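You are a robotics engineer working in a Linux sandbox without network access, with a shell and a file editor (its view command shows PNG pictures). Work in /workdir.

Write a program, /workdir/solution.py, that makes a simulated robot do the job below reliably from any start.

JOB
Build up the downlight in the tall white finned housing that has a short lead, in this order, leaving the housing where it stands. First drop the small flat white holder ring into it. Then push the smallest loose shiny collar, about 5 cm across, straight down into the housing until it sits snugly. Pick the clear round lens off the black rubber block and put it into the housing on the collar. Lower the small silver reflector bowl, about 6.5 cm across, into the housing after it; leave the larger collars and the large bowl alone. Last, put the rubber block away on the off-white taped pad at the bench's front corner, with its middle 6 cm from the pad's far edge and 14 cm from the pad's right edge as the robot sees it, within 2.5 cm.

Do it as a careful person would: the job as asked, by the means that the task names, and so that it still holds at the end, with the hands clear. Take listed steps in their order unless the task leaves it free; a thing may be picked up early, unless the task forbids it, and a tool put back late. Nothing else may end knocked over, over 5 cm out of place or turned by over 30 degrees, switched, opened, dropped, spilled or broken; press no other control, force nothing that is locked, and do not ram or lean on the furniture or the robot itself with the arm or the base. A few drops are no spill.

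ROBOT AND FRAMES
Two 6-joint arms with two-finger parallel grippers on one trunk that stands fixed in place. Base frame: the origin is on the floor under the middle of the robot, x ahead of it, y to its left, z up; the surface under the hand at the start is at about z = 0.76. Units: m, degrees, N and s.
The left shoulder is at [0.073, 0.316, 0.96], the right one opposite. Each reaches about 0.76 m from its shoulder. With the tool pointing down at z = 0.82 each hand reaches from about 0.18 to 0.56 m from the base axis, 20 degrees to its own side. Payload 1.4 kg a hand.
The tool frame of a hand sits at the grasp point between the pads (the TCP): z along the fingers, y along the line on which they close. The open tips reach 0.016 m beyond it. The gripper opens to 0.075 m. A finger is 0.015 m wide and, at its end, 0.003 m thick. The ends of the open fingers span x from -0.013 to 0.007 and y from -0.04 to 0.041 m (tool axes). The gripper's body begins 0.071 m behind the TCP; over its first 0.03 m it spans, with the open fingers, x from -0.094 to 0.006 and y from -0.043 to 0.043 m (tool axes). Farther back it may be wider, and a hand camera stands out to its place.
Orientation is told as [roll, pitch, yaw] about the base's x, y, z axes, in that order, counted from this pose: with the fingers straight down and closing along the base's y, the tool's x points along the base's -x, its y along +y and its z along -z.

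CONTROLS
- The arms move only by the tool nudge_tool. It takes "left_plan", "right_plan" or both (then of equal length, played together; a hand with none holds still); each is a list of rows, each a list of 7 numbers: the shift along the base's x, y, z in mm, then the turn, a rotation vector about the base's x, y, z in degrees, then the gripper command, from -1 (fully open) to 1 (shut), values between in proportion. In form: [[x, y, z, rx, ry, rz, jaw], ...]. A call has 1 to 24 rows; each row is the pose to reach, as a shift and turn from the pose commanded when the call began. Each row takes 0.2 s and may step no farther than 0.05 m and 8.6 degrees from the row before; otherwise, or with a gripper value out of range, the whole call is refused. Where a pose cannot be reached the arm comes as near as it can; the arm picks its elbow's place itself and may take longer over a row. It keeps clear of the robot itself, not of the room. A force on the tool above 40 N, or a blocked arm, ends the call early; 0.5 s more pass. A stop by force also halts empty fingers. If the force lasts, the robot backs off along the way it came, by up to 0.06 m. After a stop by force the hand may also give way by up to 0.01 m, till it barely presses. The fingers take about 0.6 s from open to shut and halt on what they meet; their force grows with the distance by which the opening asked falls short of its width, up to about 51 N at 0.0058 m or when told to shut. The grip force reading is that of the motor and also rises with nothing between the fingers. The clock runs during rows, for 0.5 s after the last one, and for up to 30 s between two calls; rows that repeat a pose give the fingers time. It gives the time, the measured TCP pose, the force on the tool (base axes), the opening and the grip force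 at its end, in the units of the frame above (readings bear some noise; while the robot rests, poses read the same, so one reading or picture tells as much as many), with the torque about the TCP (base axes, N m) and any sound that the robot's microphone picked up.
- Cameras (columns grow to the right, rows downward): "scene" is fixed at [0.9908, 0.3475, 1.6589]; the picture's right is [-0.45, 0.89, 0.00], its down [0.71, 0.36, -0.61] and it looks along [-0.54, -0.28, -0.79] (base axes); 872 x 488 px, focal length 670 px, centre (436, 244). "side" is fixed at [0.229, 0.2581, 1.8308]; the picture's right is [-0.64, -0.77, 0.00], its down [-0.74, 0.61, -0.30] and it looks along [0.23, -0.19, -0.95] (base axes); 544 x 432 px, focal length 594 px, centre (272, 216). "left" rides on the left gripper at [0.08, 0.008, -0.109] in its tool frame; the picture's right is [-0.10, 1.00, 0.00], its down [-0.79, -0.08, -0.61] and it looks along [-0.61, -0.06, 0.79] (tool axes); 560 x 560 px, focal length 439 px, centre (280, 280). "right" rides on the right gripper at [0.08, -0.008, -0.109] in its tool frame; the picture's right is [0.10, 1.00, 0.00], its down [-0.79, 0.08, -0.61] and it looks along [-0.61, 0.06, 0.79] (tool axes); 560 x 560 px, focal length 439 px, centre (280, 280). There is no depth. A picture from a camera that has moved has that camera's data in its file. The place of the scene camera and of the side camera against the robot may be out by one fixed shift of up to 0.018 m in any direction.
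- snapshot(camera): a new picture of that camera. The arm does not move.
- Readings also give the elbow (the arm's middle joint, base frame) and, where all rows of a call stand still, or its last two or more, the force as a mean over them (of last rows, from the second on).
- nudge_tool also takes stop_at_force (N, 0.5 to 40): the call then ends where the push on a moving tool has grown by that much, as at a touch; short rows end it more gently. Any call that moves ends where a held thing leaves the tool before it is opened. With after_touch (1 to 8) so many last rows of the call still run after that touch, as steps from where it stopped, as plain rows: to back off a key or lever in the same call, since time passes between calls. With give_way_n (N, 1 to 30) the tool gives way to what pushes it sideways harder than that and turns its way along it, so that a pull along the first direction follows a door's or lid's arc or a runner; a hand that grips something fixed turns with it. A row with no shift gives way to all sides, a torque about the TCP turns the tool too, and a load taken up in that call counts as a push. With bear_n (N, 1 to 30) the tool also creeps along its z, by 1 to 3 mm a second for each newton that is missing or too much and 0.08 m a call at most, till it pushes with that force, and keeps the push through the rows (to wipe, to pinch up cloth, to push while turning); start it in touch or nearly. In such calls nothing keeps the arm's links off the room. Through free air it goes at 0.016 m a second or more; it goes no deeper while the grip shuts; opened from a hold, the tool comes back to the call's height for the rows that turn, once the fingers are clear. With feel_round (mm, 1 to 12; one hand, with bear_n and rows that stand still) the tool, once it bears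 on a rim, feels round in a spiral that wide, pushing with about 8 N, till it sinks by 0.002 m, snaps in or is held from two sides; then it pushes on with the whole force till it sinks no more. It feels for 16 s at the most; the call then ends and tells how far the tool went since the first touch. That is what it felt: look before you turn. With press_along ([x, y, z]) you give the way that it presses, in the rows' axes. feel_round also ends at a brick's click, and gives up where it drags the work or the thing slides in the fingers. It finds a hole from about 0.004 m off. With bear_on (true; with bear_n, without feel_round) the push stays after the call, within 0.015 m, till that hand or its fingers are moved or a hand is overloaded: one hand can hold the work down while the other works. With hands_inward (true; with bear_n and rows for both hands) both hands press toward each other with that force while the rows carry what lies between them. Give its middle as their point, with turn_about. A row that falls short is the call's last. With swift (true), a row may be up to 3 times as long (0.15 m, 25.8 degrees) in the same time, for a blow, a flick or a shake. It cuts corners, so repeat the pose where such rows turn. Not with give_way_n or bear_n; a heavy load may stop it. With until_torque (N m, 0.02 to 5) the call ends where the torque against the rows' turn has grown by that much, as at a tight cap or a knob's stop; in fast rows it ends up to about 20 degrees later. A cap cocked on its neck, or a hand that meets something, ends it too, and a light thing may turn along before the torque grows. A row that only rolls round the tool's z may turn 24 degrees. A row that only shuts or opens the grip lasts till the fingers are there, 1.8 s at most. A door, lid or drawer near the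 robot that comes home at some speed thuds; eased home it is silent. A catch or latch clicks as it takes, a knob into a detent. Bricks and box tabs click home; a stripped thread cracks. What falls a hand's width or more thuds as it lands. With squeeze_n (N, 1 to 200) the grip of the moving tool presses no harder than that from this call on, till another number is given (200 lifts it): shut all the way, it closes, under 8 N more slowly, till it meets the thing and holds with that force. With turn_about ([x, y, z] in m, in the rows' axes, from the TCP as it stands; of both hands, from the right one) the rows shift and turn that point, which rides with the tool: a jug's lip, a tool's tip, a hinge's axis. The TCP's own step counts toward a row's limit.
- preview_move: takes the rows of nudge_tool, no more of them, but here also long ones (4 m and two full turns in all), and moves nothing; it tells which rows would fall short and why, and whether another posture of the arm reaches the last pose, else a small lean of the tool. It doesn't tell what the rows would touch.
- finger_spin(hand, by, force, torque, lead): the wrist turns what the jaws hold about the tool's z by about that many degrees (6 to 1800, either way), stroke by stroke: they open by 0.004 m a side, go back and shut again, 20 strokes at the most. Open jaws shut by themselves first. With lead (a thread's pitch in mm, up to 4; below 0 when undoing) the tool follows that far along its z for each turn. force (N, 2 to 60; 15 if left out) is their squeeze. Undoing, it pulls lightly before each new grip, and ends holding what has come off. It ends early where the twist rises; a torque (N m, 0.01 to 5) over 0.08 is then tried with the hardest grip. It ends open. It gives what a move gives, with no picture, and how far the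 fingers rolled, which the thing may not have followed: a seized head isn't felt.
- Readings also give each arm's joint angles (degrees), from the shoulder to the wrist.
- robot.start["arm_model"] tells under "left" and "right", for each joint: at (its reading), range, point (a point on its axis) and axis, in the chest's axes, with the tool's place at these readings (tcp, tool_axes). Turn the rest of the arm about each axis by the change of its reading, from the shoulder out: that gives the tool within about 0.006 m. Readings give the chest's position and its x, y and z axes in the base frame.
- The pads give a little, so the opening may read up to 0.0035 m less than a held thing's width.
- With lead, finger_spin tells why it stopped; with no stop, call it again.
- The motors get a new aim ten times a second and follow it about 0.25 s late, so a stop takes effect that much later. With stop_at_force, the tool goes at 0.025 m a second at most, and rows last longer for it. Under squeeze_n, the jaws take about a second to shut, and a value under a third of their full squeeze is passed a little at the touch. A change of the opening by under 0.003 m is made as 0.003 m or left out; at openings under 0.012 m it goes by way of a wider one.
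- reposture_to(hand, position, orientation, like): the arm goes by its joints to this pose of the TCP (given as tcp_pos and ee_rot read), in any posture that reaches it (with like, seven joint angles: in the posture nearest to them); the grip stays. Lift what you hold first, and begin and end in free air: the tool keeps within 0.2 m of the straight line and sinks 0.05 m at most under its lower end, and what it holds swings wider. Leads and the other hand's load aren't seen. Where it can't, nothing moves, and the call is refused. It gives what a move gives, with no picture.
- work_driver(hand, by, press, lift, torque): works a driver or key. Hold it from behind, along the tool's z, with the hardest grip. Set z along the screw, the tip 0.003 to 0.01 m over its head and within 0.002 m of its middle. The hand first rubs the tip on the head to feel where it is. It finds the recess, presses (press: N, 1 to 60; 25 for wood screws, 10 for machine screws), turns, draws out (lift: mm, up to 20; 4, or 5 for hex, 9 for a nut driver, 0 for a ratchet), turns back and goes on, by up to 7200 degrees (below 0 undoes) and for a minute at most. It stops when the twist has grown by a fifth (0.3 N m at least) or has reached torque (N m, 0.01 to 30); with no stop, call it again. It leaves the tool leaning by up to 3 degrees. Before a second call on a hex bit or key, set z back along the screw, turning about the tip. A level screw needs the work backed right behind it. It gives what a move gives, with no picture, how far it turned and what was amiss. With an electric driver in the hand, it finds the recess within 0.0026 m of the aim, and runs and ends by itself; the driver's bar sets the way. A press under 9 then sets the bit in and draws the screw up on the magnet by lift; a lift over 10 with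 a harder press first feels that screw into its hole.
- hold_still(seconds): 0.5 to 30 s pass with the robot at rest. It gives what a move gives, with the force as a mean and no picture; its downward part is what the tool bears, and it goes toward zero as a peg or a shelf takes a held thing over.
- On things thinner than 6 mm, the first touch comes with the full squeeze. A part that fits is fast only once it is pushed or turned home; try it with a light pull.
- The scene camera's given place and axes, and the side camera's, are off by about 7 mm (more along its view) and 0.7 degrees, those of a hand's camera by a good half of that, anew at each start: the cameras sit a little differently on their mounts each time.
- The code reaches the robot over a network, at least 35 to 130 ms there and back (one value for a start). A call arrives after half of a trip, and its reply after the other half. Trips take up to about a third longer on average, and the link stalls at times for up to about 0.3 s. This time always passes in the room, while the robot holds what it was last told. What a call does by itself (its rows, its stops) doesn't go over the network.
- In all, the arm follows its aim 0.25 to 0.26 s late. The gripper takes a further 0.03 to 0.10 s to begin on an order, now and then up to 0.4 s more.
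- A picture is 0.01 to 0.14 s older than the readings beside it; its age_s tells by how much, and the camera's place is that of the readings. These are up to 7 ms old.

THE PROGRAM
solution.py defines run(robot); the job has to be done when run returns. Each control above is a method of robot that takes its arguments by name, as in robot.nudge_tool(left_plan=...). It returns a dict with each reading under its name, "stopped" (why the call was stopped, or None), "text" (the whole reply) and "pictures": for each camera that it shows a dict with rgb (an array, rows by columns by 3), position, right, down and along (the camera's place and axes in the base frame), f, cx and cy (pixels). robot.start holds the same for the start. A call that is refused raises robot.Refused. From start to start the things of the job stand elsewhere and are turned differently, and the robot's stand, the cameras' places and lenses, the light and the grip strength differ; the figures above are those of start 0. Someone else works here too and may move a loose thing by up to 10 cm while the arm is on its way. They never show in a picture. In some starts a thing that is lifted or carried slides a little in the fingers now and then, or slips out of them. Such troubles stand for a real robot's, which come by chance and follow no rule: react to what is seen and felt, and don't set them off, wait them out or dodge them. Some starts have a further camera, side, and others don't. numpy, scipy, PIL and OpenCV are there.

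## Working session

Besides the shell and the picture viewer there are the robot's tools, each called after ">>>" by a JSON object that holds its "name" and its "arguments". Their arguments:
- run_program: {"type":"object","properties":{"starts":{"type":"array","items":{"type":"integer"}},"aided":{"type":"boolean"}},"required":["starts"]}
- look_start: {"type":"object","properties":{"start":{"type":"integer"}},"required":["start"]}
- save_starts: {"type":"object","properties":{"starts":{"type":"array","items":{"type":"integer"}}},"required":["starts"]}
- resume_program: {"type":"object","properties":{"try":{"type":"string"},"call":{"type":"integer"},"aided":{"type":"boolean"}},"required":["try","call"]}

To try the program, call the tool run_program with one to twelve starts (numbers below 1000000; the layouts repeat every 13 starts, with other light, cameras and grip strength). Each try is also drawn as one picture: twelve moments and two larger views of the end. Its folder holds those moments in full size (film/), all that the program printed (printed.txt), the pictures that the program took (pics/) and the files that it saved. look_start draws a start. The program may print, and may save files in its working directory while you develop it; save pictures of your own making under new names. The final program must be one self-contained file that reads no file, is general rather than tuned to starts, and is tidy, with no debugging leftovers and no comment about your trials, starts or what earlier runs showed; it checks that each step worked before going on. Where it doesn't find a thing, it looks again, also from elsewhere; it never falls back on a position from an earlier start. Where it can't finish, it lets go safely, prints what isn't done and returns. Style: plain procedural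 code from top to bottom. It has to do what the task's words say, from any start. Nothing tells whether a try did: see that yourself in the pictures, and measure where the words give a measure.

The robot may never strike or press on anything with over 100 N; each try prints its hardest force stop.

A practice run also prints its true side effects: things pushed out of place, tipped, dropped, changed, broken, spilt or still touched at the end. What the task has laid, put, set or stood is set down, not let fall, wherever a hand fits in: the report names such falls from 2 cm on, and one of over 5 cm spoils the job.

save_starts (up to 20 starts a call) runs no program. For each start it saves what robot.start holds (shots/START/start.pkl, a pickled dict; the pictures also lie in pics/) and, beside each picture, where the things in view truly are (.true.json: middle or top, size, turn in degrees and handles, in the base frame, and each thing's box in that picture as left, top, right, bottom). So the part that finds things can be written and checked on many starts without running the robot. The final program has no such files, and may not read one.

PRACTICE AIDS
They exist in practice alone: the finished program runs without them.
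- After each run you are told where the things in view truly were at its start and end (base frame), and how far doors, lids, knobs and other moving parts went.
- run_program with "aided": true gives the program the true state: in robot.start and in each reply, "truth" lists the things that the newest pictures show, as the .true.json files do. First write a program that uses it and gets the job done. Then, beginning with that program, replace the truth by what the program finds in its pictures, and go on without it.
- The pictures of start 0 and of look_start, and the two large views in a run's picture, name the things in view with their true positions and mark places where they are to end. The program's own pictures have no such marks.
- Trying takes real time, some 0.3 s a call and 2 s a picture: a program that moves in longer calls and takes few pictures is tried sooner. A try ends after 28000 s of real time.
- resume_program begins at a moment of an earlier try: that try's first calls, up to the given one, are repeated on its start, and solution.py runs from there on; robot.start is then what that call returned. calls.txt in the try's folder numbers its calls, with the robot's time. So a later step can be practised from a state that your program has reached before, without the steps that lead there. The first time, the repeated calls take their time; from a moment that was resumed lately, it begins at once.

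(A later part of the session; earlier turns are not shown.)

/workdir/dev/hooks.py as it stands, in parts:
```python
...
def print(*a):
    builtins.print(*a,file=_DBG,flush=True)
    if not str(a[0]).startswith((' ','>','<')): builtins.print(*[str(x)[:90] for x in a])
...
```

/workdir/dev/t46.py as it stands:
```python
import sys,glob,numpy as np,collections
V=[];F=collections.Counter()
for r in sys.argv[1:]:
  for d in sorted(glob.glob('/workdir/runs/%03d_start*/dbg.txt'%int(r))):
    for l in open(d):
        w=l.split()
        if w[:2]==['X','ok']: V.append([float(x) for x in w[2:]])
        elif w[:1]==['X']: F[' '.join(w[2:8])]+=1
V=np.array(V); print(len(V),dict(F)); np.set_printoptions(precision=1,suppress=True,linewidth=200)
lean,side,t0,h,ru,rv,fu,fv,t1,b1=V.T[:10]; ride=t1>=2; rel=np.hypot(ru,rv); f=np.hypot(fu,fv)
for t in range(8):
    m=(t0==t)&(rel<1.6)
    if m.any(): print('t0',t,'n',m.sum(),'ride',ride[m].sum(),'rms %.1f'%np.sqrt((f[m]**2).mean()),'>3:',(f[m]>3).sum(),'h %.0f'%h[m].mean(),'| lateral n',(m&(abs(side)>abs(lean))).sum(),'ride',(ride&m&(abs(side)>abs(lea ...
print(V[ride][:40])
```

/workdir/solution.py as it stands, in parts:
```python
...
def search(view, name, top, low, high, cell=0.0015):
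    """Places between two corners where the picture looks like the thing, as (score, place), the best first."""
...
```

>>> {"name": "run_program", "arguments": {"starts": [172,185,198,211,224], "aided": true}}

```text
start 172: the program ran to its end; ended at 1991 s after 2317 calls; force stops 0; side effects: none; picture: runs/088_start172/film.png
truly, at the start (base frame, m): holder ring middle [0.587, 0.343, 0.762], turned 147.0 degrees; downlight housing middle [0.467, 0.103, 0.794], turned -89.0 degrees; reflector collar middle [0.36, 0.04, 0.774], turned -90.0 degrees; first housing mouth top [0.467, 0.103, 0.775], turned -81.0 degrees; reflector middle [0.38, 0.24, 0.776], turned -90.0 degrees; rubber block middle [0.34, 0.14, 0.772], turned -90.0 degrees; taped work pad top [0.334, -0.182, 0.762], turned -90.0 degrees; right driver bit middle [0.325, -0.305, 0.917], turned to -0.0 degrees (shut 0.0, open 360.0); tape roll middle [0.449, -0.368, 0.786], turned -90.0 degrees; right torque collar middle [0.325, -0.305, 0.971], turned to 60.0 degrees (shut 0.0, open 200.0); right start lever middle [0.338, -0.326, 1.057], turned to -0.0 degrees (shut 0.0, open 4.0); LED test bulb middle [0.367, -0.501, 0.69], turned 0.0 degrees; electric screwdriver middle [0.326, -0.305, 1.085], turned -60.0 degrees; rail light plug middle [0.504, -0.511, 0.701], turned 180.0 degrees; tissue paper middle [0.264, -0.215, 0.762], its own corners [[0.224, -0.196, 0.762], [0.245, -0.255, 0.762], [0.303, -0.233, 0.762], [0.282, -0.175, 0.762]], 100% lying open; test lamp switch middle [0.56, -0.519, 0.703], turned to -11.0 degrees (shut -11.0, open 11.0)
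truly, at the end (base frame, m): holder ring middle [0.519, 0.33, 0.762], turned 134.0 degrees; downlight housing middle [0.467, 0.103, 0.794], turned -89.0 degrees; reflector collar middle [0.522, 0.337, 0.776], turned -37.0 degrees; first housing mouth top [0.467, 0.103, 0.775], turned -81.0 degrees; reflector middle [0.38, 0.24, 0.776], turned -90.0 degrees; rubber block middle [0.34, 0.14, 0.772], turned -90.0 degrees; taped work pad top [0.334, -0.182, 0.762], turned -90.0 degrees; right driver bit middle [0.325, -0.305, 0.917], turned to -0.0 degrees (shut 0.0, open 360.0); tape roll middle [0.449, -0.368, 0.786], turned -90.0 degrees; right torque collar middle [0.325, -0.305, 0.971], turned to 60.0 degrees (shut 0.0, open 200.0); right start lever middle [0.338, -0.326, 1.057], turned to -0.0 degrees (shut 0.0, open 4.0); tissue paper middle [0.31, 0.356, 0.762], its own corners [[0.301, 0.353, 0.764], [0.306, 0.347, 0.76], [0.319, 0.359, 0.76], [0.313, 0.365, 0.76]], 100% lying open; LED test bulb middle [0.367, -0.501, 0.69], turned 0.0 degrees; electric screwdriver middle [0.326, -0.305, 1.085], turned -60.0 degrees; rail light plug middle [0.504, -0.511, 0.701], turned 180.0 degrees; lead connector middle [0.382, 0.12, 0.763], turned -119.0 degrees
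truly, parts that move: right driver bit turns from 0 (shut) to 360 (open) degrees: -0 at the start, -0 to -0 on the way, -0 at the end; right torque collar turns from 0 (shut) to 200 (open) degrees: 60 at the start, 60 to 60 on the way, 60 at the end; right start lever turns from 0 (shut) to 4 (open) degrees: -0 at the start, -0 to -0 on the way, -0 at the end; test lamp switch turns from -11 (shut) to 11 (open) degrees: -11 at the start, -11 to -11 on the way, -11 at the end

start 185: the program ran to its end; ended at 2074 s after 2333 calls; force stops 0; side effects: none; picture: runs/088_start185/film.png
truly, at the start (base frame, m): holder ring middle [0.587, 0.343, 0.762], turned 147.0 degrees; downlight housing middle [0.467, 0.103, 0.794], turned -89.0 degrees; reflector collar middle [0.36, 0.04, 0.774], turned -90.0 degrees; first housing mouth top [0.467, 0.103, 0.775], turned -81.0 degrees; lens middle [0.34, 0.14, 0.785], turned -90.0 degrees; reflector middle [0.38, 0.24, 0.776], turned -90.0 degrees; rubber block middle [0.34, 0.14, 0.772], turned -90.0 degrees; taped work pad top [0.334, -0.182, 0.762], turned -90.0 degrees; right torque collar middle [0.325, -0.305, 0.971], turned to 60.0 degrees (shut 0.0, open 200.0); electric screwdriver middle [0.326, -0.305, 1.085], turned -60.0 degrees; right driver bit middle [0.324, -0.305, 0.917], turned to -0.0 degrees (shut 0.0, open 360.0); right start lever middle [0.338, -0.326, 1.057], turned to -0.0 degrees (shut 0.0, open 4.0); tissue paper middle [0.264, -0.215, 0.762], its own corners [[0.224, -0.196, 0.762], [0.245, -0.255, 0.762], [0.303, -0.233, 0.762], [0.282, -0.175, 0.762]], 100% lying open; tissue paper middle [0.31, 0.356, 0.762], its own corners [[0.301, 0.353, 0.764], [0.306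, 0.347, 0.76], [0.319, 0.358, 0.76], [0.313, 0.365, 0.76]], 100% lying open; lead connector middle [0.382, 0.12, 0.763], turned -119.0 degrees; downlight lead middle [0.418, 0.104, 0.764]
truly, at the end (base frame, m): holder ring middle [0.537, 0.332, 0.762], turned 145.0 degrees; downlight housing middle [0.467, 0.103, 0.794], turned -89.0 degrees; reflector collar middle [0.546, 0.329, 0.776], turned -45.0 degrees; first housing mouth top [0.467, 0.103, 0.775], turned -81.0 degrees; lens middle [0.34, 0.14, 0.785], turned -90.0 degrees; reflector middle [0.38, 0.24, 0.776], turned -90.0 degrees; rubber block middle [0.34, 0.14, 0.772], turned -90.0 degrees; taped work pad top [0.334, -0.182, 0.762], turned -90.0 degrees; electric screwdriver middle [0.326, -0.305, 1.085], turned -60.0 degrees; right start lever middle [0.338, -0.326, 1.057], turned to -0.0 degrees (shut 0.0, open 4.0); right torque collar middle [0.325, -0.305, 0.971], turned to 60.0 degrees (shut 0.0, open 200.0); tissue paper middle [0.31, 0.356, 0.762], its own corners [[0.301, 0.353, 0.764], [0.306, 0.347, 0.76], [0.319, 0.358, 0.76], [0.313, 0.365, 0.76]], 100% lying open; large reflector collar middle [0.512, 0.583, 0.78], turned -28.0 degrees; right driver bit middle [0.324, -0.305, 0.917], turned to -0.0 degrees (shut 0.0, open 360.0); downlight lead middle [0.418, 0.104, 0.764]; lead connector middle [0.382, 0.12, 0.763], turned -119.0 degrees
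truly, parts that move: right torque collar turns from 0 (shut) to 200 (open) degrees: 60 at the start, 60 to 60 on the way, 60 at the end; right driver bit turns from 0 (shut) to 360 (open) degrees: -0 at the start, -0 to -0 on the way, -0 at the end; right start lever turns from 0 (shut) to 4 (open) degrees: -0 at the start, -0 to -0 on the way, -0 at the end

start 198: the program ran to its end; ended at 2191 s after 2365 calls; force stops 0; side effects: none; picture: runs/088_start198/film.png
truly, at the start (base frame, m): holder ring middle [0.587, 0.343, 0.762], turned 147.0 degrees; downlight housing middle [0.467, 0.103, 0.794], turned -89.0 degrees; reflector collar middle [0.36, 0.04, 0.774], turned -90.0 degrees; first housing mouth top [0.467, 0.103, 0.775], turned -81.0 degrees; reflector middle [0.38, 0.24, 0.776], turned -90.0 degrees; rubber block middle [0.34, 0.14, 0.772], turned -90.0 degrees; taped work pad top [0.334, -0.182, 0.762], turned -90.0 degrees; right driver bit middle [0.325, -0.305, 0.917], turned to -0.0 degrees (shut 0.0, open 360.0); tape roll middle [0.449, -0.368, 0.786], turned -90.0 degrees; right torque collar middle [0.325, -0.305, 0.971], turned to 60.0 degrees (shut 0.0, open 200.0); right start lever middle [0.338, -0.326, 1.057], turned to -0.0 degrees (shut 0.0, open 4.0); LED test bulb middle [0.367, -0.501, 0.69], turned 0.0 degrees; electric screwdriver middle [0.326, -0.305, 1.085], turned -60.0 degrees; rail light plug middle [0.504, -0.511, 0.701], turned 180.0 degrees; tissue paper middle [0.264, -0.215, 0.762], its own corners [[0.224, -0.196, 0.762], [0.245, -0.255, 0.762], [0.303, -0.233, 0.762], [0.282, -0.175, 0.762]], 100% lying open; test lamp switch middle [0.56, -0.519, 0.703], turned to -11.0 degrees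 (shut -11.0, open 11.0)
truly, at the end (base frame, m): holder ring middle [0.571, 0.317, 0.762], turned 158.0 degrees; downlight housing middle [0.467, 0.103, 0.794], turned -89.0 degrees; reflector collar middle [0.569, 0.317, 0.774], turned -26.0 degrees; first housing mouth top [0.467, 0.103, 0.775], turned -81.0 degrees; reflector middle [0.38, 0.24, 0.776], turned -90.0 degrees; rubber block middle [0.34, 0.14, 0.772], turned -90.0 degrees; taped work pad top [0.334, -0.182, 0.762], turned -90.0 degrees; right driver bit middle [0.325, -0.305, 0.917], turned to -0.0 degrees (shut 0.0, open 360.0); tape roll middle [0.449, -0.368, 0.786], turned -90.0 degrees; right torque collar middle [0.325, -0.305, 0.971], turned to 60.0 degrees (shut 0.0, open 200.0); right start lever middle [0.338, -0.326, 1.057], turned to -0.0 degrees (shut 0.0, open 4.0); LED test bulb middle [0.367, -0.501, 0.69], turned 0.0 degrees; electric screwdriver middle [0.326, -0.305, 1.085], turned -60.0 degrees; rail light plug middle [0.504, -0.511, 0.701], turned 180.0 degrees; tissue paper middle [0.264, -0.215, 0.762], its own corners [[0.224, -0.196, 0.762], [0.245, -0.255, 0.762], [0.303, -0.233, 0.762], [0.282, -0.175, 0.762]], 100% lying open; tissue paper middle [0.31, 0.356, 0.762], its own corners [[0.301, 0.353, 0.764], [0.306, 0.347, 0.76], [0.319, 0.359, 0.76], [0.313, 0.365, 0.76]], 100% lying open
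truly, parts that move: right driver bit turns from 0 (shut) to 360 (open) degrees: -0 at the start, -0 to -0 on the way, -0 at the end; right torque collar turns from 0 (shut) to 200 (open) degrees: 60 at the start, 60 to 60 on the way, 60 at the end; right start lever turns from 0 (shut) to 4 (open) degrees: -0 at the start, -0 to -0 on the way, -0 at the end; test lamp switch turns from -11 (shut) to 11 (open) degrees: -11 at the start, -11 to -11 on the way, -11 at the end

start 211: the program ran to its end; ended at 1983 s after 2318 calls; force stops 0; side effects: none; picture: runs/088_start211/film.png
truly, at the start (base frame, m): holder ring middle [0.587, 0.343, 0.762], turned 147.0 degrees; downlight housing middle [0.467, 0.103, 0.794], turned -89.0 degrees; reflector collar middle [0.36, 0.04, 0.774], turned -90.0 degrees; first housing mouth top [0.467, 0.103, 0.775], turned -81.0 degrees; lens middle [0.34, 0.14, 0.785], turned -90.0 degrees; reflector middle [0.38, 0.24, 0.776], turned -90.0 degrees; rubber block middle [0.34, 0.14, 0.772], turned -90.0 degrees; taped work pad top [0.334, -0.182, 0.762], turned -90.0 degrees; right torque collar middle [0.325, -0.305, 0.971], turned to 60.0 degrees (shut 0.0, open 200.0); electric screwdriver middle [0.326, -0.305, 1.085], turned -60.0 degrees; right driver bit middle [0.324, -0.305, 0.917], turned to -0.0 degrees (shut 0.0, open 360.0); right start lever middle [0.338, -0.326, 1.057], turned to -0.0 degrees (shut 0.0, open 4.0); tissue paper middle [0.264, -0.215, 0.762], its own corners [[0.224, -0.196, 0.762], [0.245, -0.255, 0.762], [0.303, -0.233, 0.762], [0.282, -0.175, 0.762]], 100% lying open; tissue paper middle [0.31, 0.356, 0.762], its own corners [[0.301, 0.353, 0.764], [0.306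, 0.347, 0.76], [0.319, 0.358, 0.76], [0.313, 0.365, 0.76]], 100% lying open; lead connector middle [0.382, 0.12, 0.763], turned -119.0 degrees; downlight lead middle [0.418, 0.104, 0.764]
truly, at the end (base frame, m): holder ring middle [0.537, 0.323, 0.762], turned 146.0 degrees; downlight housing middle [0.467, 0.103, 0.794], turned -89.0 degrees; reflector collar middle [0.538, 0.323, 0.774], turned -19.0 degrees; first housing mouth top [0.467, 0.103, 0.775], turned -81.0 degrees; lens middle [0.34, 0.14, 0.785], turned -90.0 degrees; reflector middle [0.38, 0.24, 0.776], turned -90.0 degrees; rubber block middle [0.34, 0.14, 0.772], turned -90.0 degrees; taped work pad top [0.334, -0.182, 0.762], turned -90.0 degrees; electric screwdriver middle [0.326, -0.305, 1.085], turned -60.0 degrees; right start lever middle [0.338, -0.326, 1.057], turned to -0.0 degrees (shut 0.0, open 4.0); right torque collar middle [0.325, -0.305, 0.971], turned to 60.0 degrees (shut 0.0, open 200.0); tissue paper middle [0.31, 0.356, 0.762], its own corners [[0.301, 0.353, 0.764], [0.306, 0.347, 0.76], [0.319, 0.358, 0.76], [0.313, 0.365, 0.76]], 100% lying open; downlight lead middle [0.418, 0.104, 0.764]; lead connector middle [0.382, 0.12, 0.763], turned -119.0 degrees; right driver bit middle [0.324, -0.305, 0.917], turned to -0.0 degrees (shut 0.0, open 360.0); large reflector collar middle [0.512, 0.583, 0.78], turned -28.0 degrees
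truly, parts that move: right torque collar turns from 0 (shut) to 200 (open) degrees: 60 at the start, 60 to 60 on the way, 60 at the end; right driver bit turns from 0 (shut) to 360 (open) degrees: -0 at the start, -0 to -0 on the way, -0 at the end; right start lever turns from 0 (shut) to 4 (open) degrees: -0 at the start, -0 to -0 on the way, -0 at the end

start 224: the program ran to its end; ended at 2066 s after 2299 calls; force stops 0; side effects: none; picture: runs/088_start224/film.png
truly, at the start (base frame, m): holder ring middle [0.587, 0.343, 0.762], turned 147.0 degrees; downlight housing middle [0.467, 0.103, 0.794], turned -89.0 degrees; reflector collar middle [0.36, 0.04, 0.774], turned -90.0 degrees; first housing mouth top [0.467, 0.103, 0.775], turned -81.0 degrees; lens middle [0.34, 0.14, 0.785], turned -90.0 degrees; reflector middle [0.38, 0.24, 0.776], turned -90.0 degrees; rubber block middle [0.34, 0.14, 0.772], turned -90.0 degrees; taped work pad top [0.334, -0.182, 0.762], turned -90.0 degrees; right driver bit middle [0.325, -0.305, 0.917], turned to -0.0 degrees (shut 0.0, open 360.0); tape roll middle [0.449, -0.368, 0.786], turned -90.0 degrees; right torque collar middle [0.325, -0.305, 0.971], turned to 60.0 degrees (shut 0.0, open 200.0); right start lever middle [0.338, -0.326, 1.057], turned to -0.0 degrees (shut 0.0, open 4.0); LED test bulb middle [0.367, -0.501, 0.69], turned 0.0 degrees; electric screwdriver middle [0.326, -0.305, 1.085], turned -60.0 degrees; rail light plug middle [0.504, -0.511, 0.701], turned 180.0 degrees; tissue paper middle [0.264, -0.215, 0.762], its own corners [[0.224, -0.196, 0.762], [0.245, -0.255, 0.762], [0.303, -0.233, 0.762], [0.282, -0.175, 0.762]], 100% lying open
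truly, at the end (base frame, m): holder ring middle [0.548, 0.351, 0.762], turned 136.0 degrees; downlight housing middle [0.467, 0.103, 0.794], turned -89.0 degrees; reflector collar middle [0.547, 0.351, 0.774], turned -40.0 degrees; first housing mouth top [0.467, 0.103, 0.775], turned -81.0 degrees; lens middle [0.34, 0.14, 0.785], turned -90.0 degrees; reflector middle [0.38, 0.24, 0.776], turned -90.0 degrees; rubber block middle [0.34, 0.14, 0.772], turned -90.0 degrees; taped work pad top [0.334, -0.182, 0.762], turned -90.0 degrees; right driver bit middle [0.325, -0.305, 0.917], turned to -0.0 degrees (shut 0.0, open 360.0); tape roll middle [0.449, -0.368, 0.786], turned -90.0 degrees; right torque collar middle [0.325, -0.305, 0.971], turned to 60.0 degrees (shut 0.0, open 200.0); right start lever middle [0.338, -0.326, 1.057], turned to -0.0 degrees (shut 0.0, open 4.0); LED test bulb middle [0.367, -0.501, 0.69], turned 0.0 degrees; tissue paper middle [0.31, 0.356, 0.762], its own corners [[0.301, 0.353, 0.764], [0.306, 0.347, 0.76], [0.319, 0.359, 0.76], [0.313, 0.365, 0.76]], 100% lying open; large reflector collar middle [0.512, 0.583, 0.78], turned -28.0 degrees; electric screwdriver middle [0.326, -0.305, 1.085], turned -60.0 degrees
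truly, parts that move: right driver bit turns from 0 (shut) to 360 (open) degrees: -0 at the start, -0 to -0 on the way, -0 at the end; right torque collar turns from 0 (shut) to 200 (open) degrees: 60 at the start, 60 to 60 on the way, 60 at the end; right start lever turns from 0 (shut) to 4 (open) degrees: -0 at the start, -0 to -0 on the way, -0 at the end
```

```bash
cd /workdir; cp dev/final_v11.py solution.py; python3 dev/t46.py 88
```

```text
621 {'stopped (left hand): the held thing': 4, 'the collar is not to be': 22, 'the collar sits badly in the': 3}
t0 0 n 32 ride 0 rms 0.8 >3: 0 h 32 | lateral n 8 ride 0
t0 1 n 146 ride 47 rms 4.5 >3: 53 h 33 | lateral n 68 ride 22
t0 2 n 127 ride 10 rms 2.4 >3: 15 h 32 | lateral n 70 ride 3
t0 3 n 100 ride 2 rms 1.5 >3: 6 h 32 | lateral n 47 ride 0
t0 4 n 113 ride 8 rms 2.0 >3: 14 h 32 | lateral n 60 ride 2
t0 5 n 60 ride 4 rms 2.2 >3: 9 h 33 | lateral n 22 ride 0
t0 6 n 22 ride 1 rms 2.1 >3: 3 h 32 | lateral n 10 ride 0
t0 7 n 6 ride 1 rms 2.3 >3: 1 h 29 | lateral n 3 ride 0
[[ 3.1 -0.5  4.  32.   0.1  1.  -3.9  1.4  4.  -1.   0.   0. ]
 [ 3.4  1.6  4.  33.   1.1  0.9  3.  -0.3  4.  -1.   0.   0. ]
 [-0.1 -0.3  1.  28.  -0.1 -1.  -6.7  3.6  4.  -1.   0.   0. ]
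 [-0.3  2.7  1.  31.   1.1  0.9  1.5  4.9  5.  -1.   0.   0. ]
 [-0.2 -0.1  5.  29.   1.  -0.1  4.6 -3.6  4.   0.   0.   0. ]
 [-1.7  1.7  1.  32.   0.   0.   4.5  5.6  4.  -1.   0.   0. ]
 [-1.9  3.7  1.  33.  -1.1 -0.9 -7.   0.8  4.  -1.   0.   0. ]
 [-0.   1.   1.  31.   0.1  1.   1.5  5.9  4.  -1.   0.   0. ]
 [-2.5 -1.2  2.  31.  -0.9  1.1  5.9 -1.5  4.  -1.   0.   0. ]
 [-0.3 -0.2  1.  33.   0.   0.  -0.6 -7.   4.  -1.   0.   0. ]
 [ 0.1  1.2  1.  33.   1.  -0.1 -4.5  6.4  5.  -1.   0.   0. ]
 [-0.5  1.   1.  29.  -1.   0.1 -5.2 -2.5  4.  -1.   0.   0. ]
 [-2.7  2.1  8.  33.  -0.1 -1.   5.1  1.6  4.  -1.   1.  -0.1]
 [ 0.3  0.4  1.  33.   0.9 -1.1 -6.3 -3.5  4.   0.   0.   0. ]
 [ 1.8  0.9  2.  32.   0.   0.  -3.1 -1.8  4.  -1.   0.   0. ]
 [-1.   1.2  1.  32.   1.  -0.1  2.5  6.9  5.  -1.   0.   0. ]
 [-0.1 -0.4  1.  33.  -1.1 -0.9 -8.2 -2.4  5.  -1.   0.   0. ]
 [-2.1 -0.2  1.  28.  -1.   0.1  7.1  1.4  4.  -1.   0.   0. ]
 [-0.3 -0.2  1.  34.   0.   0.  -3.7 -8.7  5.  -1.   0.   0. ]
 [ 4.9 -2.   5.  37.   1.  -0.1 -6.9  1.4  4.  -1.   0.   0. ]
 [ 3.   2.   4.  36.   1.  -0.1 -3.3 -3.7  4.   0.   0.   0. ]
 [ 2.9  2.8  4.  35.   1.  -0.1  2.6  7.8  4.  -1.   0.   0. ]
 [ 3.2  0.5  4.  35.   0.1  1.  -5.2 -2.7  4.   0.   0.   0. ]
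 [ 0.  -0.1  1.  34.  -1.   0.1 -5.4 -5.6  5.  -1.   0.   0. ]
 [ 0.8  1.4  1.  32.   0.1  1.  -4.1 -1.7  4.   0.   0.   0. ]
 [ 2.3 -4.9  2.  38.   0.   0.   5.6 -7.4  5.  -1.   0.   0. ]
 [ 0.5  0.5  1.  35.   0.   0.  -8.9  2.6  4.  -1.   0.   0. ]
 [-0.5 -0.6  1.  32.  -0.1 -1.  -4.4 -4.7  4.  -1.   0.   0. ]
 [-0.1 -0.8  1.  32.   1.  -0.1 -8.1 -1.4  4.  -1.   0.   0. ]
 [-2.  -1.7  1.  31.  -1.   0.1  5.7 -4.4  4.  -1.   0.   0. ]
 [-0.8 -3.7  4.  30.   1.  -0.1 -2.3 -3.8  4.  -1.   0.   0. ]
 [-1.3 -0.9  1.  31.   1.  -0.1  7.8 -3.5  5.  -1.   0.   0. ]
 [ 0.2  1.9  1.  32.   0.   0.  -6.8  2.6  4.  -1.   0.   0. ]
 [-4.5  1.9  5.  29.   1.1  0.9  2.7 -3.2  4.  -1.   1.  -0.1]
 [-1.6 -0.5  1.  31.  -1.1 -0.9  5.9 -1.5  4.   0.   0.   0. ]
 [ 0.8 -0.1  1.  32.   1.  -0.1 -7.2 -2.4  4.  -1.   0.   0. ]
 [-3.1  0.1  1.  31.   0.   0.   4.2  2.7  4.   0.   0.   0. ]
 [ 0.1 -0.1  1.  33.   0.   0.  -6.1 -1.6  4.  -1.   0.   0. ]
 [ 0.6  0.4  1.  35.   1.  -0.1 -6.9  2.4  5.  -1.   0.   0. ]
 [ 4.7 -0.5  5.  32.   0.9 -1.1 -2.5 -7.9  5.  -1.   0.   0. ]]
```

```bash
cd /workdir; cmp solution.py dev/final_v11.py && echo same; python3 - <<'E'
import re,glob,numpy as np
num=lambda s:np.array([float(x) for x in re.findall(r'-?\d+\.?\d*',s)])
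rows=[]
for d in sorted(glob.glob('/workdir/runs/0*_start*/dbg.txt')):
    c=[]
    for l in open(d,errors='ignore'):
        m=re.search(r"TRUE \[\('collar', \[([^]]*)\], (\d+), \[([^]]*)\].*\('housing', \[([^]]*)\]",l)
        if m: c.append(((num(m[1])-num(m[4]))[:2]*1e3,int(m[2]),num(m[3])[0]*1e3))
    if len(c)>=2 and np.linalg.norm(c[0][0])<15 and c[1][2]<780: rows.append((d.split('/')[-2],c[0][1],c[0][2]-776,np.linalg.norm(c[1][0]-c[0][0]),c[1][1]))
for t in sorted({r[1] for r in rows}):
    s=[r for r in rows if r[1]==t]; print('t0',t,'n',len(s),'drifts',np.sort([round(r[3],1) for r in s])[::-1][:14],'rms %.1f'%np.sqrt(np.mean([r[3]**2 for r in s])),'ride',[(r[0],round(r[2])) for r in s if r[4]>1])
E
ls runs/07[0-9]_start*/dbg.txt; grep -h "TRUE \[('collar'\|gap>55" runs/07[0-9]_start*/dbg.txt | cut -c1-200 | head
```

```text
same
t0 0 n 16 drifts [6.4 2.2 2.  2.  1.4 1.  1.  0.  0.  0.  0.  0.  0.  0. ] rms 1.9 ride [('084_start169', 34)]
t0 1 n 49 drifts [4.  3.  3.  3.  2.8 2.2 2.2 2.2 2.2 2.2 2.2 2.  2.  2. ] rms 1.6 ride [('021_start0', 36), ('021_start6', 32), ('025_start0', 35), ('028_start9', 32)]
t0 2 n 29 drifts [4.5 2.8 2.8 2.2 2.2 2.2 2.  2.  1.4 1.4 1.4 1.4 1.4 1.4] rms 1.7 ride [('043_start16', 34), ('043_start20', 32), ('063_start109', 40)]
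t0 3 n 14 drifts [4.1 3.  2.8 2.  1.4 1.4 1.  1.  1.  1.  1.  0.  0.  0. ] rms 1.8 ride [('031_start13', 32)]
t0 5 n 2 drifts [7.  1.4] rms 5.0 ride [('031_start14', 30)]
runs/070_start1002/dbg.txt
runs/073_start1002/dbg.txt
runs/074_start1002/dbg.txt
runs/075_start1002/dbg.txt
runs/076_start1002/dbg.txt
  TRUE [('collar', [0.544, 0.089, 0.825], 1, [0.81, 0.839]), ('housing', [0.547, 0.088, 0.794], 0, [0.76, 0.828])]
      . 89 gap>55.2 tip [543.3  86.9 819.2] F [-1.1  1.1  1.1] gap 55.8/0  H [547  88 794] t0 col-H [0 1] bot 776 t0
  TRUE [('collar', [0.547, 0.089, 0.79], 0, [0.776, 0.804]), ('housing', [0.547, 0.088, 0.794], 0, [0.76, 0.828])]
```

```bash
cd /workdir; ls; ls dev | head -100; cat dev/mk.sh; wc -l solution.py dev/p*.py; diff solution.py dev/final_v11.py && echo same
```

```text
__pycache__
dev
mont.py
pics
runs
shots
solution.py
start0
tab.py
an4.py
an4b.py
an4c.py
an5.py
an6.py
ba.py
base.py
cal.py
core.py
core_old.py
cs.sh
data.py
dbg.py
e1.py
e10.py
e11.py
e12.py
e13.py
e2.py
e3.py
e4.py
e5.py
e6.py
e7.py
e8.py
e9.py
ed.py
final_v11.py
fing.py
full.py
hooks.py
ins.py
kin.py
lg.py
meas.py
mk.sh
p1.py
p1_v10.py
p1_v11.py
p1_v3.py
p1_v4.py
p1_v5.py
p1_v6.py
p1_v7.py
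p1_v8.py
p1_v9.py
p2.py
p2_v10.py
p2_v11.py
p2_v2.py
p2_v3.py
p2_v4.py
p2_v5.py
p2_v6.py
p2_v7.py
p2_v8.py
p2_v9.py
p3.py
p3_v1.py
p3_v10.py
p3_v11.py
p3_v2.py
p3_v3.py
p3_v4.py
p3_v5.py
p3_v6.py
p3_v7.py
p3_v8.py
p3_v9.py
p4.py
p4_v1.py
p4_v10.py
p4_v11.py
p4_v2.py
p4_v3.py
p4_v4.py
p4_v5.py
p4_v6.py
p4_v7.py
p4_v8.py
p4_v9.py
pairs.py
rect.py
rz.py
show.py
sm.sh
t1.py
t10.py
t11.py
t12.py
t13.py
t14.py
t15.py
t16.py
t17.py
t18.py
t19.py
t2.py
t20.py
t21.py
cd /workdir; cat dev/p1.py dev/p2.py dev/p3.py dev/p4.py > dev/full.py; cat dev/full.py dev/hooks.py "$@" > solution.py; python3 -m py_compile solution.py
  1230 solution.py
   143 dev/p1.py
   143 dev/p1_v10.py
   143 dev/p1_v11.py
   129 dev/p1_v3.py
   129 dev/p1_v4.py
   137 dev/p1_v5.py
   138 dev/p1_v6.py
   143 dev/p1_v7.py
   143 dev/p1_v8.py
   143 dev/p1_v9.py
   231 dev/p2.py
   228 dev/p2_v10.py
   228 dev/p2_v11.py
   173 dev/p2_v2.py
   193 dev/p2_v3.py
   193 dev/p2_v4.py
   197 dev/p2_v5.py
   218 dev/p2_v6.py
   228 dev/p2_v7.py
   228 dev/p2_v8.py
   228 dev/p2_v9.py
   303 dev/p3.py
   248 dev/p3_v1.py
   303 dev/p3_v10.py
   303 dev/p3_v11.py
   274 dev/p3_v2.py
   275 dev/p3_v3.py
   275 dev/p3_v4.py
   294 dev/p3_v5.py
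   294 dev/p3_v6.py
   299 dev/p3_v7.py
   299 dev/p3_v8.py
   299 dev/p3_v9.py
   561 dev/p4.py
   401 dev/p4_v1.py
   543 dev/p4_v10.py
   556 dev/p4_v11.py
   403 dev/p4_v2.py
   452 dev/p4_v3.py
   455 dev/p4_v4.py
   484 dev/p4_v5.py
   484 dev/p4_v6.py
   499 dev/p4_v7.py
   498 dev/p4_v8.py
   521 dev/p4_v9.py
    26 dev/pairs.py
 14315 total
same
```

```bash
cd /workdir; cat dev/p1.py dev/p2.py
```

```text
"""Builds up the downlight (ring, collar, lens, reflector) and puts the rubber block away on the pad.

The fixed cameras propose where things are; the hand's camera confirms and measures them by fitting their outlines.
A thing's place is the middle of its top. The hand's place is the point between the ends of its fingers.
"""
from contextlib import suppress

import cv2
import numpy as np
from scipy.ndimage import map_coordinates, maximum_filter
from scipy.spatial.transform import Rotation

BENCH = 0.76
TRAVEL = BENCH + 0.115
UP = np.array([0.0, 0.0, 1.0])
FLAT = np.array([1.0, 1.0, 0.0])

# The arm. A rotation is counted from "fingers down, closing along y", like the robot's own readings.
TOOL_DOWN = np.diag([-1.0, 1.0, -1.0])
JOINTS = [0, 1, 3, 4, 5, 6]
TIP = np.array([-0.005, 0.0, -0.016])
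FULL_GAP = 0.075
# For each joint: degrees by which it trails its aim, degrees lost when a short move reverses, and N m per degree.
LAG = np.array([0.24, 0.9, 0.33, 0.38, 0.42, 0.28])
PLAY = np.array([0.0, 0.0, 0.0, 0.2, 0.65, 0.0])
STIFFNESS = np.array([1.4, 1.4, 1.4, 0.175, 0.175, 0.175])
LEAST_BEND, MOST_BEND = 24.0, 150.0
REACH = 0.665
# The tilt at which the wedge of the fingers stands symmetric.
UPRIGHT = 23
# Sections through a finger, in tool axes: z, x of its sloping edge, thickness.
FINGER = np.array([(0.016, 0.001, 0.0025), (-0.006, -0.021, 0.007), (-0.024, -0.039, 0.015), (-0.052, -0.075, 0.029)])

# The things. circles: radius, height from the top, and whether the picture gets lighter outward (1), darker (-1) or either (0).
# underside: the circles that show when it lies the other way up.
# solid: heights and radii of a body that hides parts of the circles.
# looks: weighted cues for the coarse search, each on a band of some radius, height and width.
# grip: depth of the fingertips under the top, opening to go in with, opening to ask for, opening when it holds.
# ahead: how far outward of its middle it is gripped, which lets the leaning fingers go deeper into the housing.
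# squeeze: the limit on the grip's force. loosen: the opening that lets it go inside the housing.
# seat: how far under the housing's rim the top of the part comes to lie. astray: how far off the middle it may lie there.
THINGS = {
    "housing": dict(
        height=0.067, radius=0.047, circles=[(0.0461, 0.0, -1), (0.0359, 0.0, 1)],
        looks=[("edge", 0.0461, 0.0, 0.0012, -0.6), ("edge", 0.0359, 0.0, 0.0012, 0.6)]),
    "ring": dict(
        height=0.003, radius=0.019, circles=[(0.019, 0.0, -1), (0.0088, 0.0, 1)], underside=[(0.019, 0.0, -1), (0.0064, 0.0, 1)],
        looks=[("edge", 0.019, 0.0, 0.0009, -0.65), ("edge", 0.0088, 0.0, 0.0009, 0.4), ("busy", 0.03, 0.0, 0.003, -0.4)],
        grip=(0.0045, 0.052, 0.0, 0.0365), squeeze=15, loosen=0.041, seat=0.049, astray=0.007),
    "collar": dict(
        height=0.028, radius=0.0265, circles=[(0.025, -0.0134, 1), (0.0077, 0.0, 0)],
        solid=[(-0.0134, 0.019), (0.0, 0.0105)],
        looks=[("edge", 0.0245, -0.0134, 0.0009, 0.3), ("edge", 0.0077, 0.0, 0.0009, 0.3),
               ("edge", 0.0275, -0.0134, 0.0009, -0.18), ("busy", 0.016, -0.0134, 0.005, 0.68),
               ("busy", 0.038, -0.0134, 0.003, -0.36)],
        grip=(0.019, 0.066, 0.0, 0.051), squeeze=15, loosen=0.0552, seat=0.024, astray=0.0055),
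    "lens": dict(
        height=0.003, radius=0.0225, circles=[(0.0211, 0.0, 1), (0.0223, -0.0004, -1), (0.0223, -0.0019, -1)],
        solid=[(-0.0004, 0.0221)],
        looks=[("edge", 0.0228, 0.0, 0.0009, -1.15), ("busy", 0.008, 0.0, 0.005, -0.25), ("busy", 0.034, 0.0, 0.003, -0.14)],
        grip=(0.004, 0.058, 0.0, 0.0435), ahead=0.0035, squeeze=15, loosen=0.047, seat=0.021),
    "reflector": dict(
        height=0.025, radius=0.035, circles=[(0.0322, -0.0219, 1), (0.0343, -0.0223, -1), (0.0213, 0.0, 0), (0.0235, 0.0, 0)],
        solid=[(-0.02, 0.0305), (-0.01, 0.0285), (0.0, 0.0225)],
        looks=[("edge", 0.0345, -0.0221, 0.0009, -0.26), ("edge", 0.0213, 0.0, 0.0009, 0.6),
               ("edge", 0.031, -0.0221, 0.0009, 0.48), ("busy", 0.046, -0.0221, 0.003, -0.14)],
        grip=(0.0115, 0.02, 0.041, 0.0298), squeeze=200, loosen=0.02, seat=0.007),
    "block": dict(
        height=0.024, radius=0.034,
        looks=[("dark", 0.008, -0.012, 0.007, 1.3), ("dark", 0.056, -0.012, 0.005, -1.3),
               ("busy", 0.06, -0.012, 0.005, -0.7)],
        grip=(0.013, 0.06, 0.0, 0.0286), squeeze=15),
}
PARTS = ["ring", "collar", "lens", "reflector"]
BLOCK = np.array([0.06, 0.03, 0.024])
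MOUTH = 0.0358
PAD = np.array([0.26, 0.31])
PAD_TOP = BENCH + 0.002
FROM_PAD_EDGES = np.array([-0.06, 0.14, 0.0])

TRIES = 10
# The reflector enters the mouth with its near edge lowered by DIP degrees. Each try lowers a slightly different point of it.
DIP = 12
SWERVES = (0, 18, -18, 9, -9, 18)
PUSHES = (5, 11, 17)
WORK_AREA = np.array([0.2, -0.42]), np.array([0.8, 0.7])
# Where the hand looks next when a thing isn't found: bearing from its shoulder toward the other arm, and distance.
OUTLOOKS = [None, (-15, 0.5), (15, 0.55), (35, 0.55), (30, 0.38), (-5, 0.38), (-40, 0.45), (0, 0.66), (25, 0.66)]


# ---------------------------------------------------------------- geometry

def turn(vector):
    return cv2.Rodrigues(np.radians(np.array(vector, float)))[0]


def turn_between(a, b):
    return Rotation.from_matrix(b @ a.T).as_rotvec(degrees=True)


def turn_onto(a, b):
    """The shortest turn from one direction to another."""
    axis = np.cross(a, b)
    return axis / (np.linalg.norm(axis) + 1e-12) * np.degrees(np.arctan2(np.linalg.norm(axis), a @ b))


def attitude(yaw, tilt):
    """The hand turned by yaw, its fingers pointing outward by tilt."""
    return turn([0, 0, yaw]) @ turn([0, -tilt, 0])


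def level_distance(a, b):
    return float(np.hypot(a[0] - b[0], a[1] - b[1]))


def clipped(vector, length):
    return vector * min(1.0, length / (np.linalg.norm(vector) + 1e-9))


def ring_of(count):
    angles = np.arange(count) * 2 * np.pi / count
    return np.stack([np.cos(angles), np.sin(angles), 0 * angles], 1)


def box(*sides):
    return np.stack(np.meshgrid(*sides), -1).reshape(-1, 3)


def finger_corners(sections, gap, side):
    return np.array([(x, side * (gap / 2 + y), z) for z, sloping, thick in sections
                     for x in (sloping, 0.007) for y in (0, thick)])


def hand_points(gap, rotation):
    """Points on the fingers, the gripper's body and the camera, measured from the fingertips."""
    depths = np.arange(0.016, -0.052, -0.001)
    sections = np.stack([np.interp(-depths, -FINGER[:, 0], column) for column in FINGER.T], 1)
    body = box(np.linspace(-0.094, 0.01, 6), np.linspace(-0.075, 0.075, 9), [-0.068])
    camera = box(np.linspace(0.055, 0.11, 4), np.linspace(-0.035, 0.035, 5), [-0.093, -0.125])
    points = np.vstack([finger_corners(sections, gap, -1), finger_corners(sections, gap, 1), body, camera])
    return (points @ TOOL_DOWN - TIP) @ rotation.T


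# ---------------------------------------------------------------- the arms

def new_arm(robot, side):
    """lean: how the hand truly stands against its reading. mount: where its camera truly sits."""
    arm = dict(robot=robot, side=side, model=robot.start["arm_model"][side], reply=robot.start,
               chest=np.array(robot.start["chest position"]), lean=np.eye(3), mount=np.zeros(3), calibrated=False,
               lag=np.array([LAG, LAG]), way=np.zeros(6), most_bend=MOST_BEND, load=None)
    view, (position, rotation) = as_view(robot.start["pictures"][side]), read_pose(arm)
    arm.update(shoulder=arm["chest"] + arm["model"]["point"][0], aim=joint_angles(arm),
               camera=(view["axes"] @ (position - view["position"]), view["axes"] @ rotation))
    return arm


def reading(arm, name):
    return np.array(arm["reply"][arm["side"] + "_" + name], float)


def read_pose(arm):
    return reading(arm, "tcp_pos"), Rotation.from_euler("xyz", reading(arm, "ee_rot"), degrees=True).as_matrix()


def tip_pose(arm):
    position, rotation = read_pose(arm)
    rotation = arm["lean"] @ rotation
    return position + rotation @ TIP, rotation


def bearing(arm, point):
    return np.degrees(np.arctan2(point[1] - arm["shoulder"][1], point[0] - arm["shoulder"][0]))


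def forward(arm, angles):
    """The TCP's position and rotation at these joint angles, and the Jacobian."""
    model = arm["model"]
    rotation, shift, axes, points = np.eye(3), arm["chest"], [], []
    for angle, j in zip(angles, JOINTS):
        axis, point = np.array(model["axis"][j]) / np.linalg.norm(model["axis"][j]), np.array(model["point"][j])
        axes.append(rotation @ axis)
        points.append(rotation @ point + shift)
        rotation = rotation @ turn(axis * (angle - model["at"][j]))
        shift = points[-1] - rotation @ point
    position = rotation @ model["tcp"] + shift
    jacobian = np.vstack([np.cross(axes, position - np.array(points)).T, np.array(axes).T])
    return position, rotation @ np.array(model["tool_axes"]).T @ TOOL_DOWN, jacobian


def least_bend(arm, tip):
    """The elbow is kept from straightening. A hand that leans inward reaches farther than it reads, and needs more bend."""
    inward = arm["lean"] @ UP @ turn([0, 0, bearing(arm, tip)])[:, 0]
    return 2 * np.degrees(np.arccos(np.cos(np.radians(LEAST_BEND / 2)) - 0.5 * max(inward, 0)))


def inverse(arm, tip, rotation):
    """The joint angles that come nearest to a pose of the fingertips, and whether they reach it."""
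    position, rotation = tip - rotation @ TIP, arm["lean"].T @ rotation
    limits = np.array(arm["model"]["range"])[JOINTS] + [2.0, -2.0]
    limits[2] = least_bend(arm, tip), arm["most_bend"]
    angles = np.array([bearing(arm, tip) * (1 if arm["side"] == "right" else -1), 40, 70, 50, 90, 0])
    for _ in range(30):
        at, facing, jacobian = forward(arm, angles)
        error = np.r_[position - at, 0.05 * np.radians(turn_between(facing, rotation))]
        jacobian[3:] *= 0.05
        free = np.ones(6, bool)
        for _ in range(2):
            step = np.zeros(6)
            step[free] = np.degrees(np.linalg.lstsq(jacobian[:, free], error, rcond=1e-4)[0])
            free &= ~((angles <= limits[:, 0]) & (step < 0) | (angles >= limits[:, 1]) & (step > 0))
        if np.abs(step).max() < 0.002:
            break
        angles = np.clip(angles + step * min(1.0, 25 / np.abs(step).max()), *limits.T)
    return angles, np.linalg.norm(error) < 5e-5


def joint_angles(arm):
    """The joint readings, refined by the finer reading of the pose."""
    rounded = reading(arm, "joint angles")[JOINTS]
    at, facing, jacobian = forward(arm, rounded)
    position, rotation = read_pose(arm)
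    error = np.r_[(position - at) / 1e-4, np.radians(turn_between(facing, rotation)) / 6e-4]
    jacobian = np.radians(jacobian) / np.repeat([1e-4, 6e-4], 3)[:, None]
    return rounded + np.linalg.solve(jacobian.T @ jacobian + np.eye(6) / 0.04 ** 2, jacobian.T @ error)


def drive(arm, aim):
    """Sets the joints' aims. A move that is stopped, by a knock or by a thing slipping out, raises RuntimeError."""
    position, rotation, _ = forward(arm, aim)
    try:
        arm["reply"] = arm["robot"].reposture_to(
            hand=arm["side"], position=position.tolist(), like=np.insert(aim, 2, 0.0).tolist(),
            orientation=Rotation.from_matrix(rotation).as_euler("xyz", degrees=True).tolist())
    except arm["robot"].Refused:
        if aim[2] > 135:
            # The folded arm comes too near to the robot itself.
            arm["most_bend"] = aim[2] - 4
        raise
    arm["aim"] = joint_angles(arm) if arm["reply"]["stopped"] else aim
    if arm["reply"]["stopped"]:
        raise RuntimeError(arm["reply"]["stopped"])


def shift_joints(arm, change, fine=False):
    """Turns the joints, aiming each beyond its goal by the lag that its friction has shown so far.

    In a fine move the wrist's joints, which follow closely, just have their aims shifted.
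    """
    angles = joint_angles(arm)
    way = np.sign(change) * (np.abs(change) > 0.03)
    entry = (way > 0).astype(int), np.arange(6)
    scale = np.array([1, level_distance(forward(arm, angles + change)[0], arm["shoulder"]) / 0.5, 1, 1, 1, 1])
    aim = np.where(fine & (PLAY > 0), arm["aim"] + change + PLAY * (way - arm["way"]) / 2,
                   angles + change + way * arm["lag"][entry] * scale)
    drive(arm, np.where(way == 0, arm["aim"], aim))
    shown = (arm["aim"] - joint_angles(arm)) * way / scale
    moved = ((joint_angles(arm) - angles) * way > 0.3) & (shown < LAG + 0.55)
    arm["lag"][entry] += 0.25 * moved * (np.maximum(shown, 0) - arm["lag"][entry])
    arm["way"] = np.where(way == 0, arm["way"], way)


def move(arm, tip, rotation):
    shift_joints(arm, inverse(arm, tip, rotation)[0] - joint_angles(arm))


def relax(arm):
    """Takes off any push by aiming the joints at where they are."""
    drive(arm, joint_angles(arm))
    arm["way"] = np.zeros(6)


def levers(arm):
    """How far the fingertips go for a radian of each joint."""
    position, _, jacobian = forward(arm, joint_angles(arm))
    return jacobian[:3] + np.cross(jacobian[3:].T, tip_pose(arm)[0] - position).T


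def trim(arm, miss):
    """A short move by the wrist alone. The shoulder joins in only where the height is to change."""
    lever, joints, change = levers(arm), [3, 4, 1] if miss[2] else [3, 4], np.zeros(6)
    change[joints] = np.linalg.solve(lever[:len(joints), joints], miss[:len(joints)])
    change *= np.abs(change) * np.linalg.norm(lever, axis=0) > 0.0004
    height = tip_pose(arm)[0][2]
    shift_joints(arm, np.degrees(change), fine=True)
    if miss[2] > 0.002 and tip_pose(arm)[0][2] - height < 0.3 * miss[2]:
        arm["lag"][0, 1] += 0.2


def settle(arm, tip, within, tries=4):
    """Trims the fingertips' place. Returns how far they stay above it, as they do when something bears them."""
    for _ in range(tries):
        miss = tip - tip_pose(arm)[0]
        miss[2] *= abs(miss[2]) > 0.002
        if np.linalg.norm(miss) < within:
            break
        trim(arm, miss)
    return tip_pose(arm)[0][2] - tip[2]


def touch_down(arm, lowest):
    """Goes down in short steps till the hand is borne or has reached the lowest height, and takes the push off."""
    stalls = 0
    while stalls < 2 and tip_pose(arm)[0][2] > lowest:
        height = tip_pose(arm)[0][2]
        trim(arm, -(0.003 + 0.0015 * stalls) * UP)
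        stalls = stalls + 1 if height - tip_pose(arm)[0][2] < 0.001 else 0
    if stalls:
        relax(arm)


def push_down(arm, force):
    """Aims the soft joints so that their torques add up to a push straight down at the fingertips."""
    torques = -force * levers(arm)[2]
    drive(arm, joint_angles(arm) + torques / STIFFNESS + np.sign(torques) * np.minimum(LAG, np.abs(torques)))


def rise(arm, height=TRAVEL):
    tip, rotation = tip_pose(arm)
    if tip[2] < height - 0.008:
        move(arm, tip * FLAT + height * UP, rotation)


def travel(arm, tip, rotation):
    """Goes to a pose by way of a height that clears everything on the bench."""
    rise(arm)
    start, facing = tip_pose(arm)
    end, swing = tip * FLAT + max(tip[2], TRAVEL) * UP, turn_between(facing, rotation)
    legs = int(max(np.linalg.norm(end - start) / (0.08 if arm["load"] else 0.16), np.linalg.norm(swing) / 60)) + 1
    for share in np.arange(1, legs) / legs:
        angles, reached = inverse(arm, start + share * (end - start), turn(share * swing) @ facing)
        if reached or arm["load"]:
            with suppress(arm["robot"].Refused):
                shift_joints(arm, angles - joint_angles(arm))
    move(arm, end, rotation)
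    if tip[2] < TRAVEL:
        move(arm, tip, rotation)


def rest(arm, shoulder):
    """Folds the arm up over its shoulder, clear of the work and of the cameras' view of it."""
    rise(arm, TRAVEL + 0.03)
    start, end = joint_angles(arm), np.array([shoulder, -28, 100, 85, 90, 0])
    for share in (0.5, 1.0):
        with suppress(arm["robot"].Refused):
            drive(arm, start + share * (end - start))


def set_gap(arm, gap, **options):
    jaw = float(np.clip(1 - 2 * gap / FULL_GAP, -1, 1))
    arm["reply"] = arm["robot"].nudge_tool(**{arm["side"] + "_plan": [[0] * 6 + [jaw]] * 4}, **options)


def least_tilt(arm, point, least=UPRIGHT):
    """How far the fingers must point outward to work at a point."""
    yaw = bearing(arm, point)
    beyond = point + turn([0, 0, yaw]) @ [0.004, 0, 0.04]
    for tilt in range(least, 48, 2):
        angles, reached = inverse(arm, beyond, attitude(yaw, tilt))
        if reached or angles[2] > 120:
            return tilt
    return 48


def look_at(arm, point, into=False):
    """Brings a point into the hand camera's view, beside any load; into rolls the camera round to look down a bore."""
    roll, sight = (108, [0.001, 0.067, -0.073]) if into else (0, [0.03, -0.085, -0.11] if arm["load"] else [0.03, 0.0, -0.15])
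    for tilt in range(12 if into else 0, 50, 3):
        rotation = attitude(bearing(arm, point), tilt) @ turn([0, 0, roll])
        angles, reached = inverse(arm, point - rotation @ sight, rotation)
        if reached and (into or angles[2] > 55):
            break
    travel(arm, point - rotation @ sight, rotation)
```

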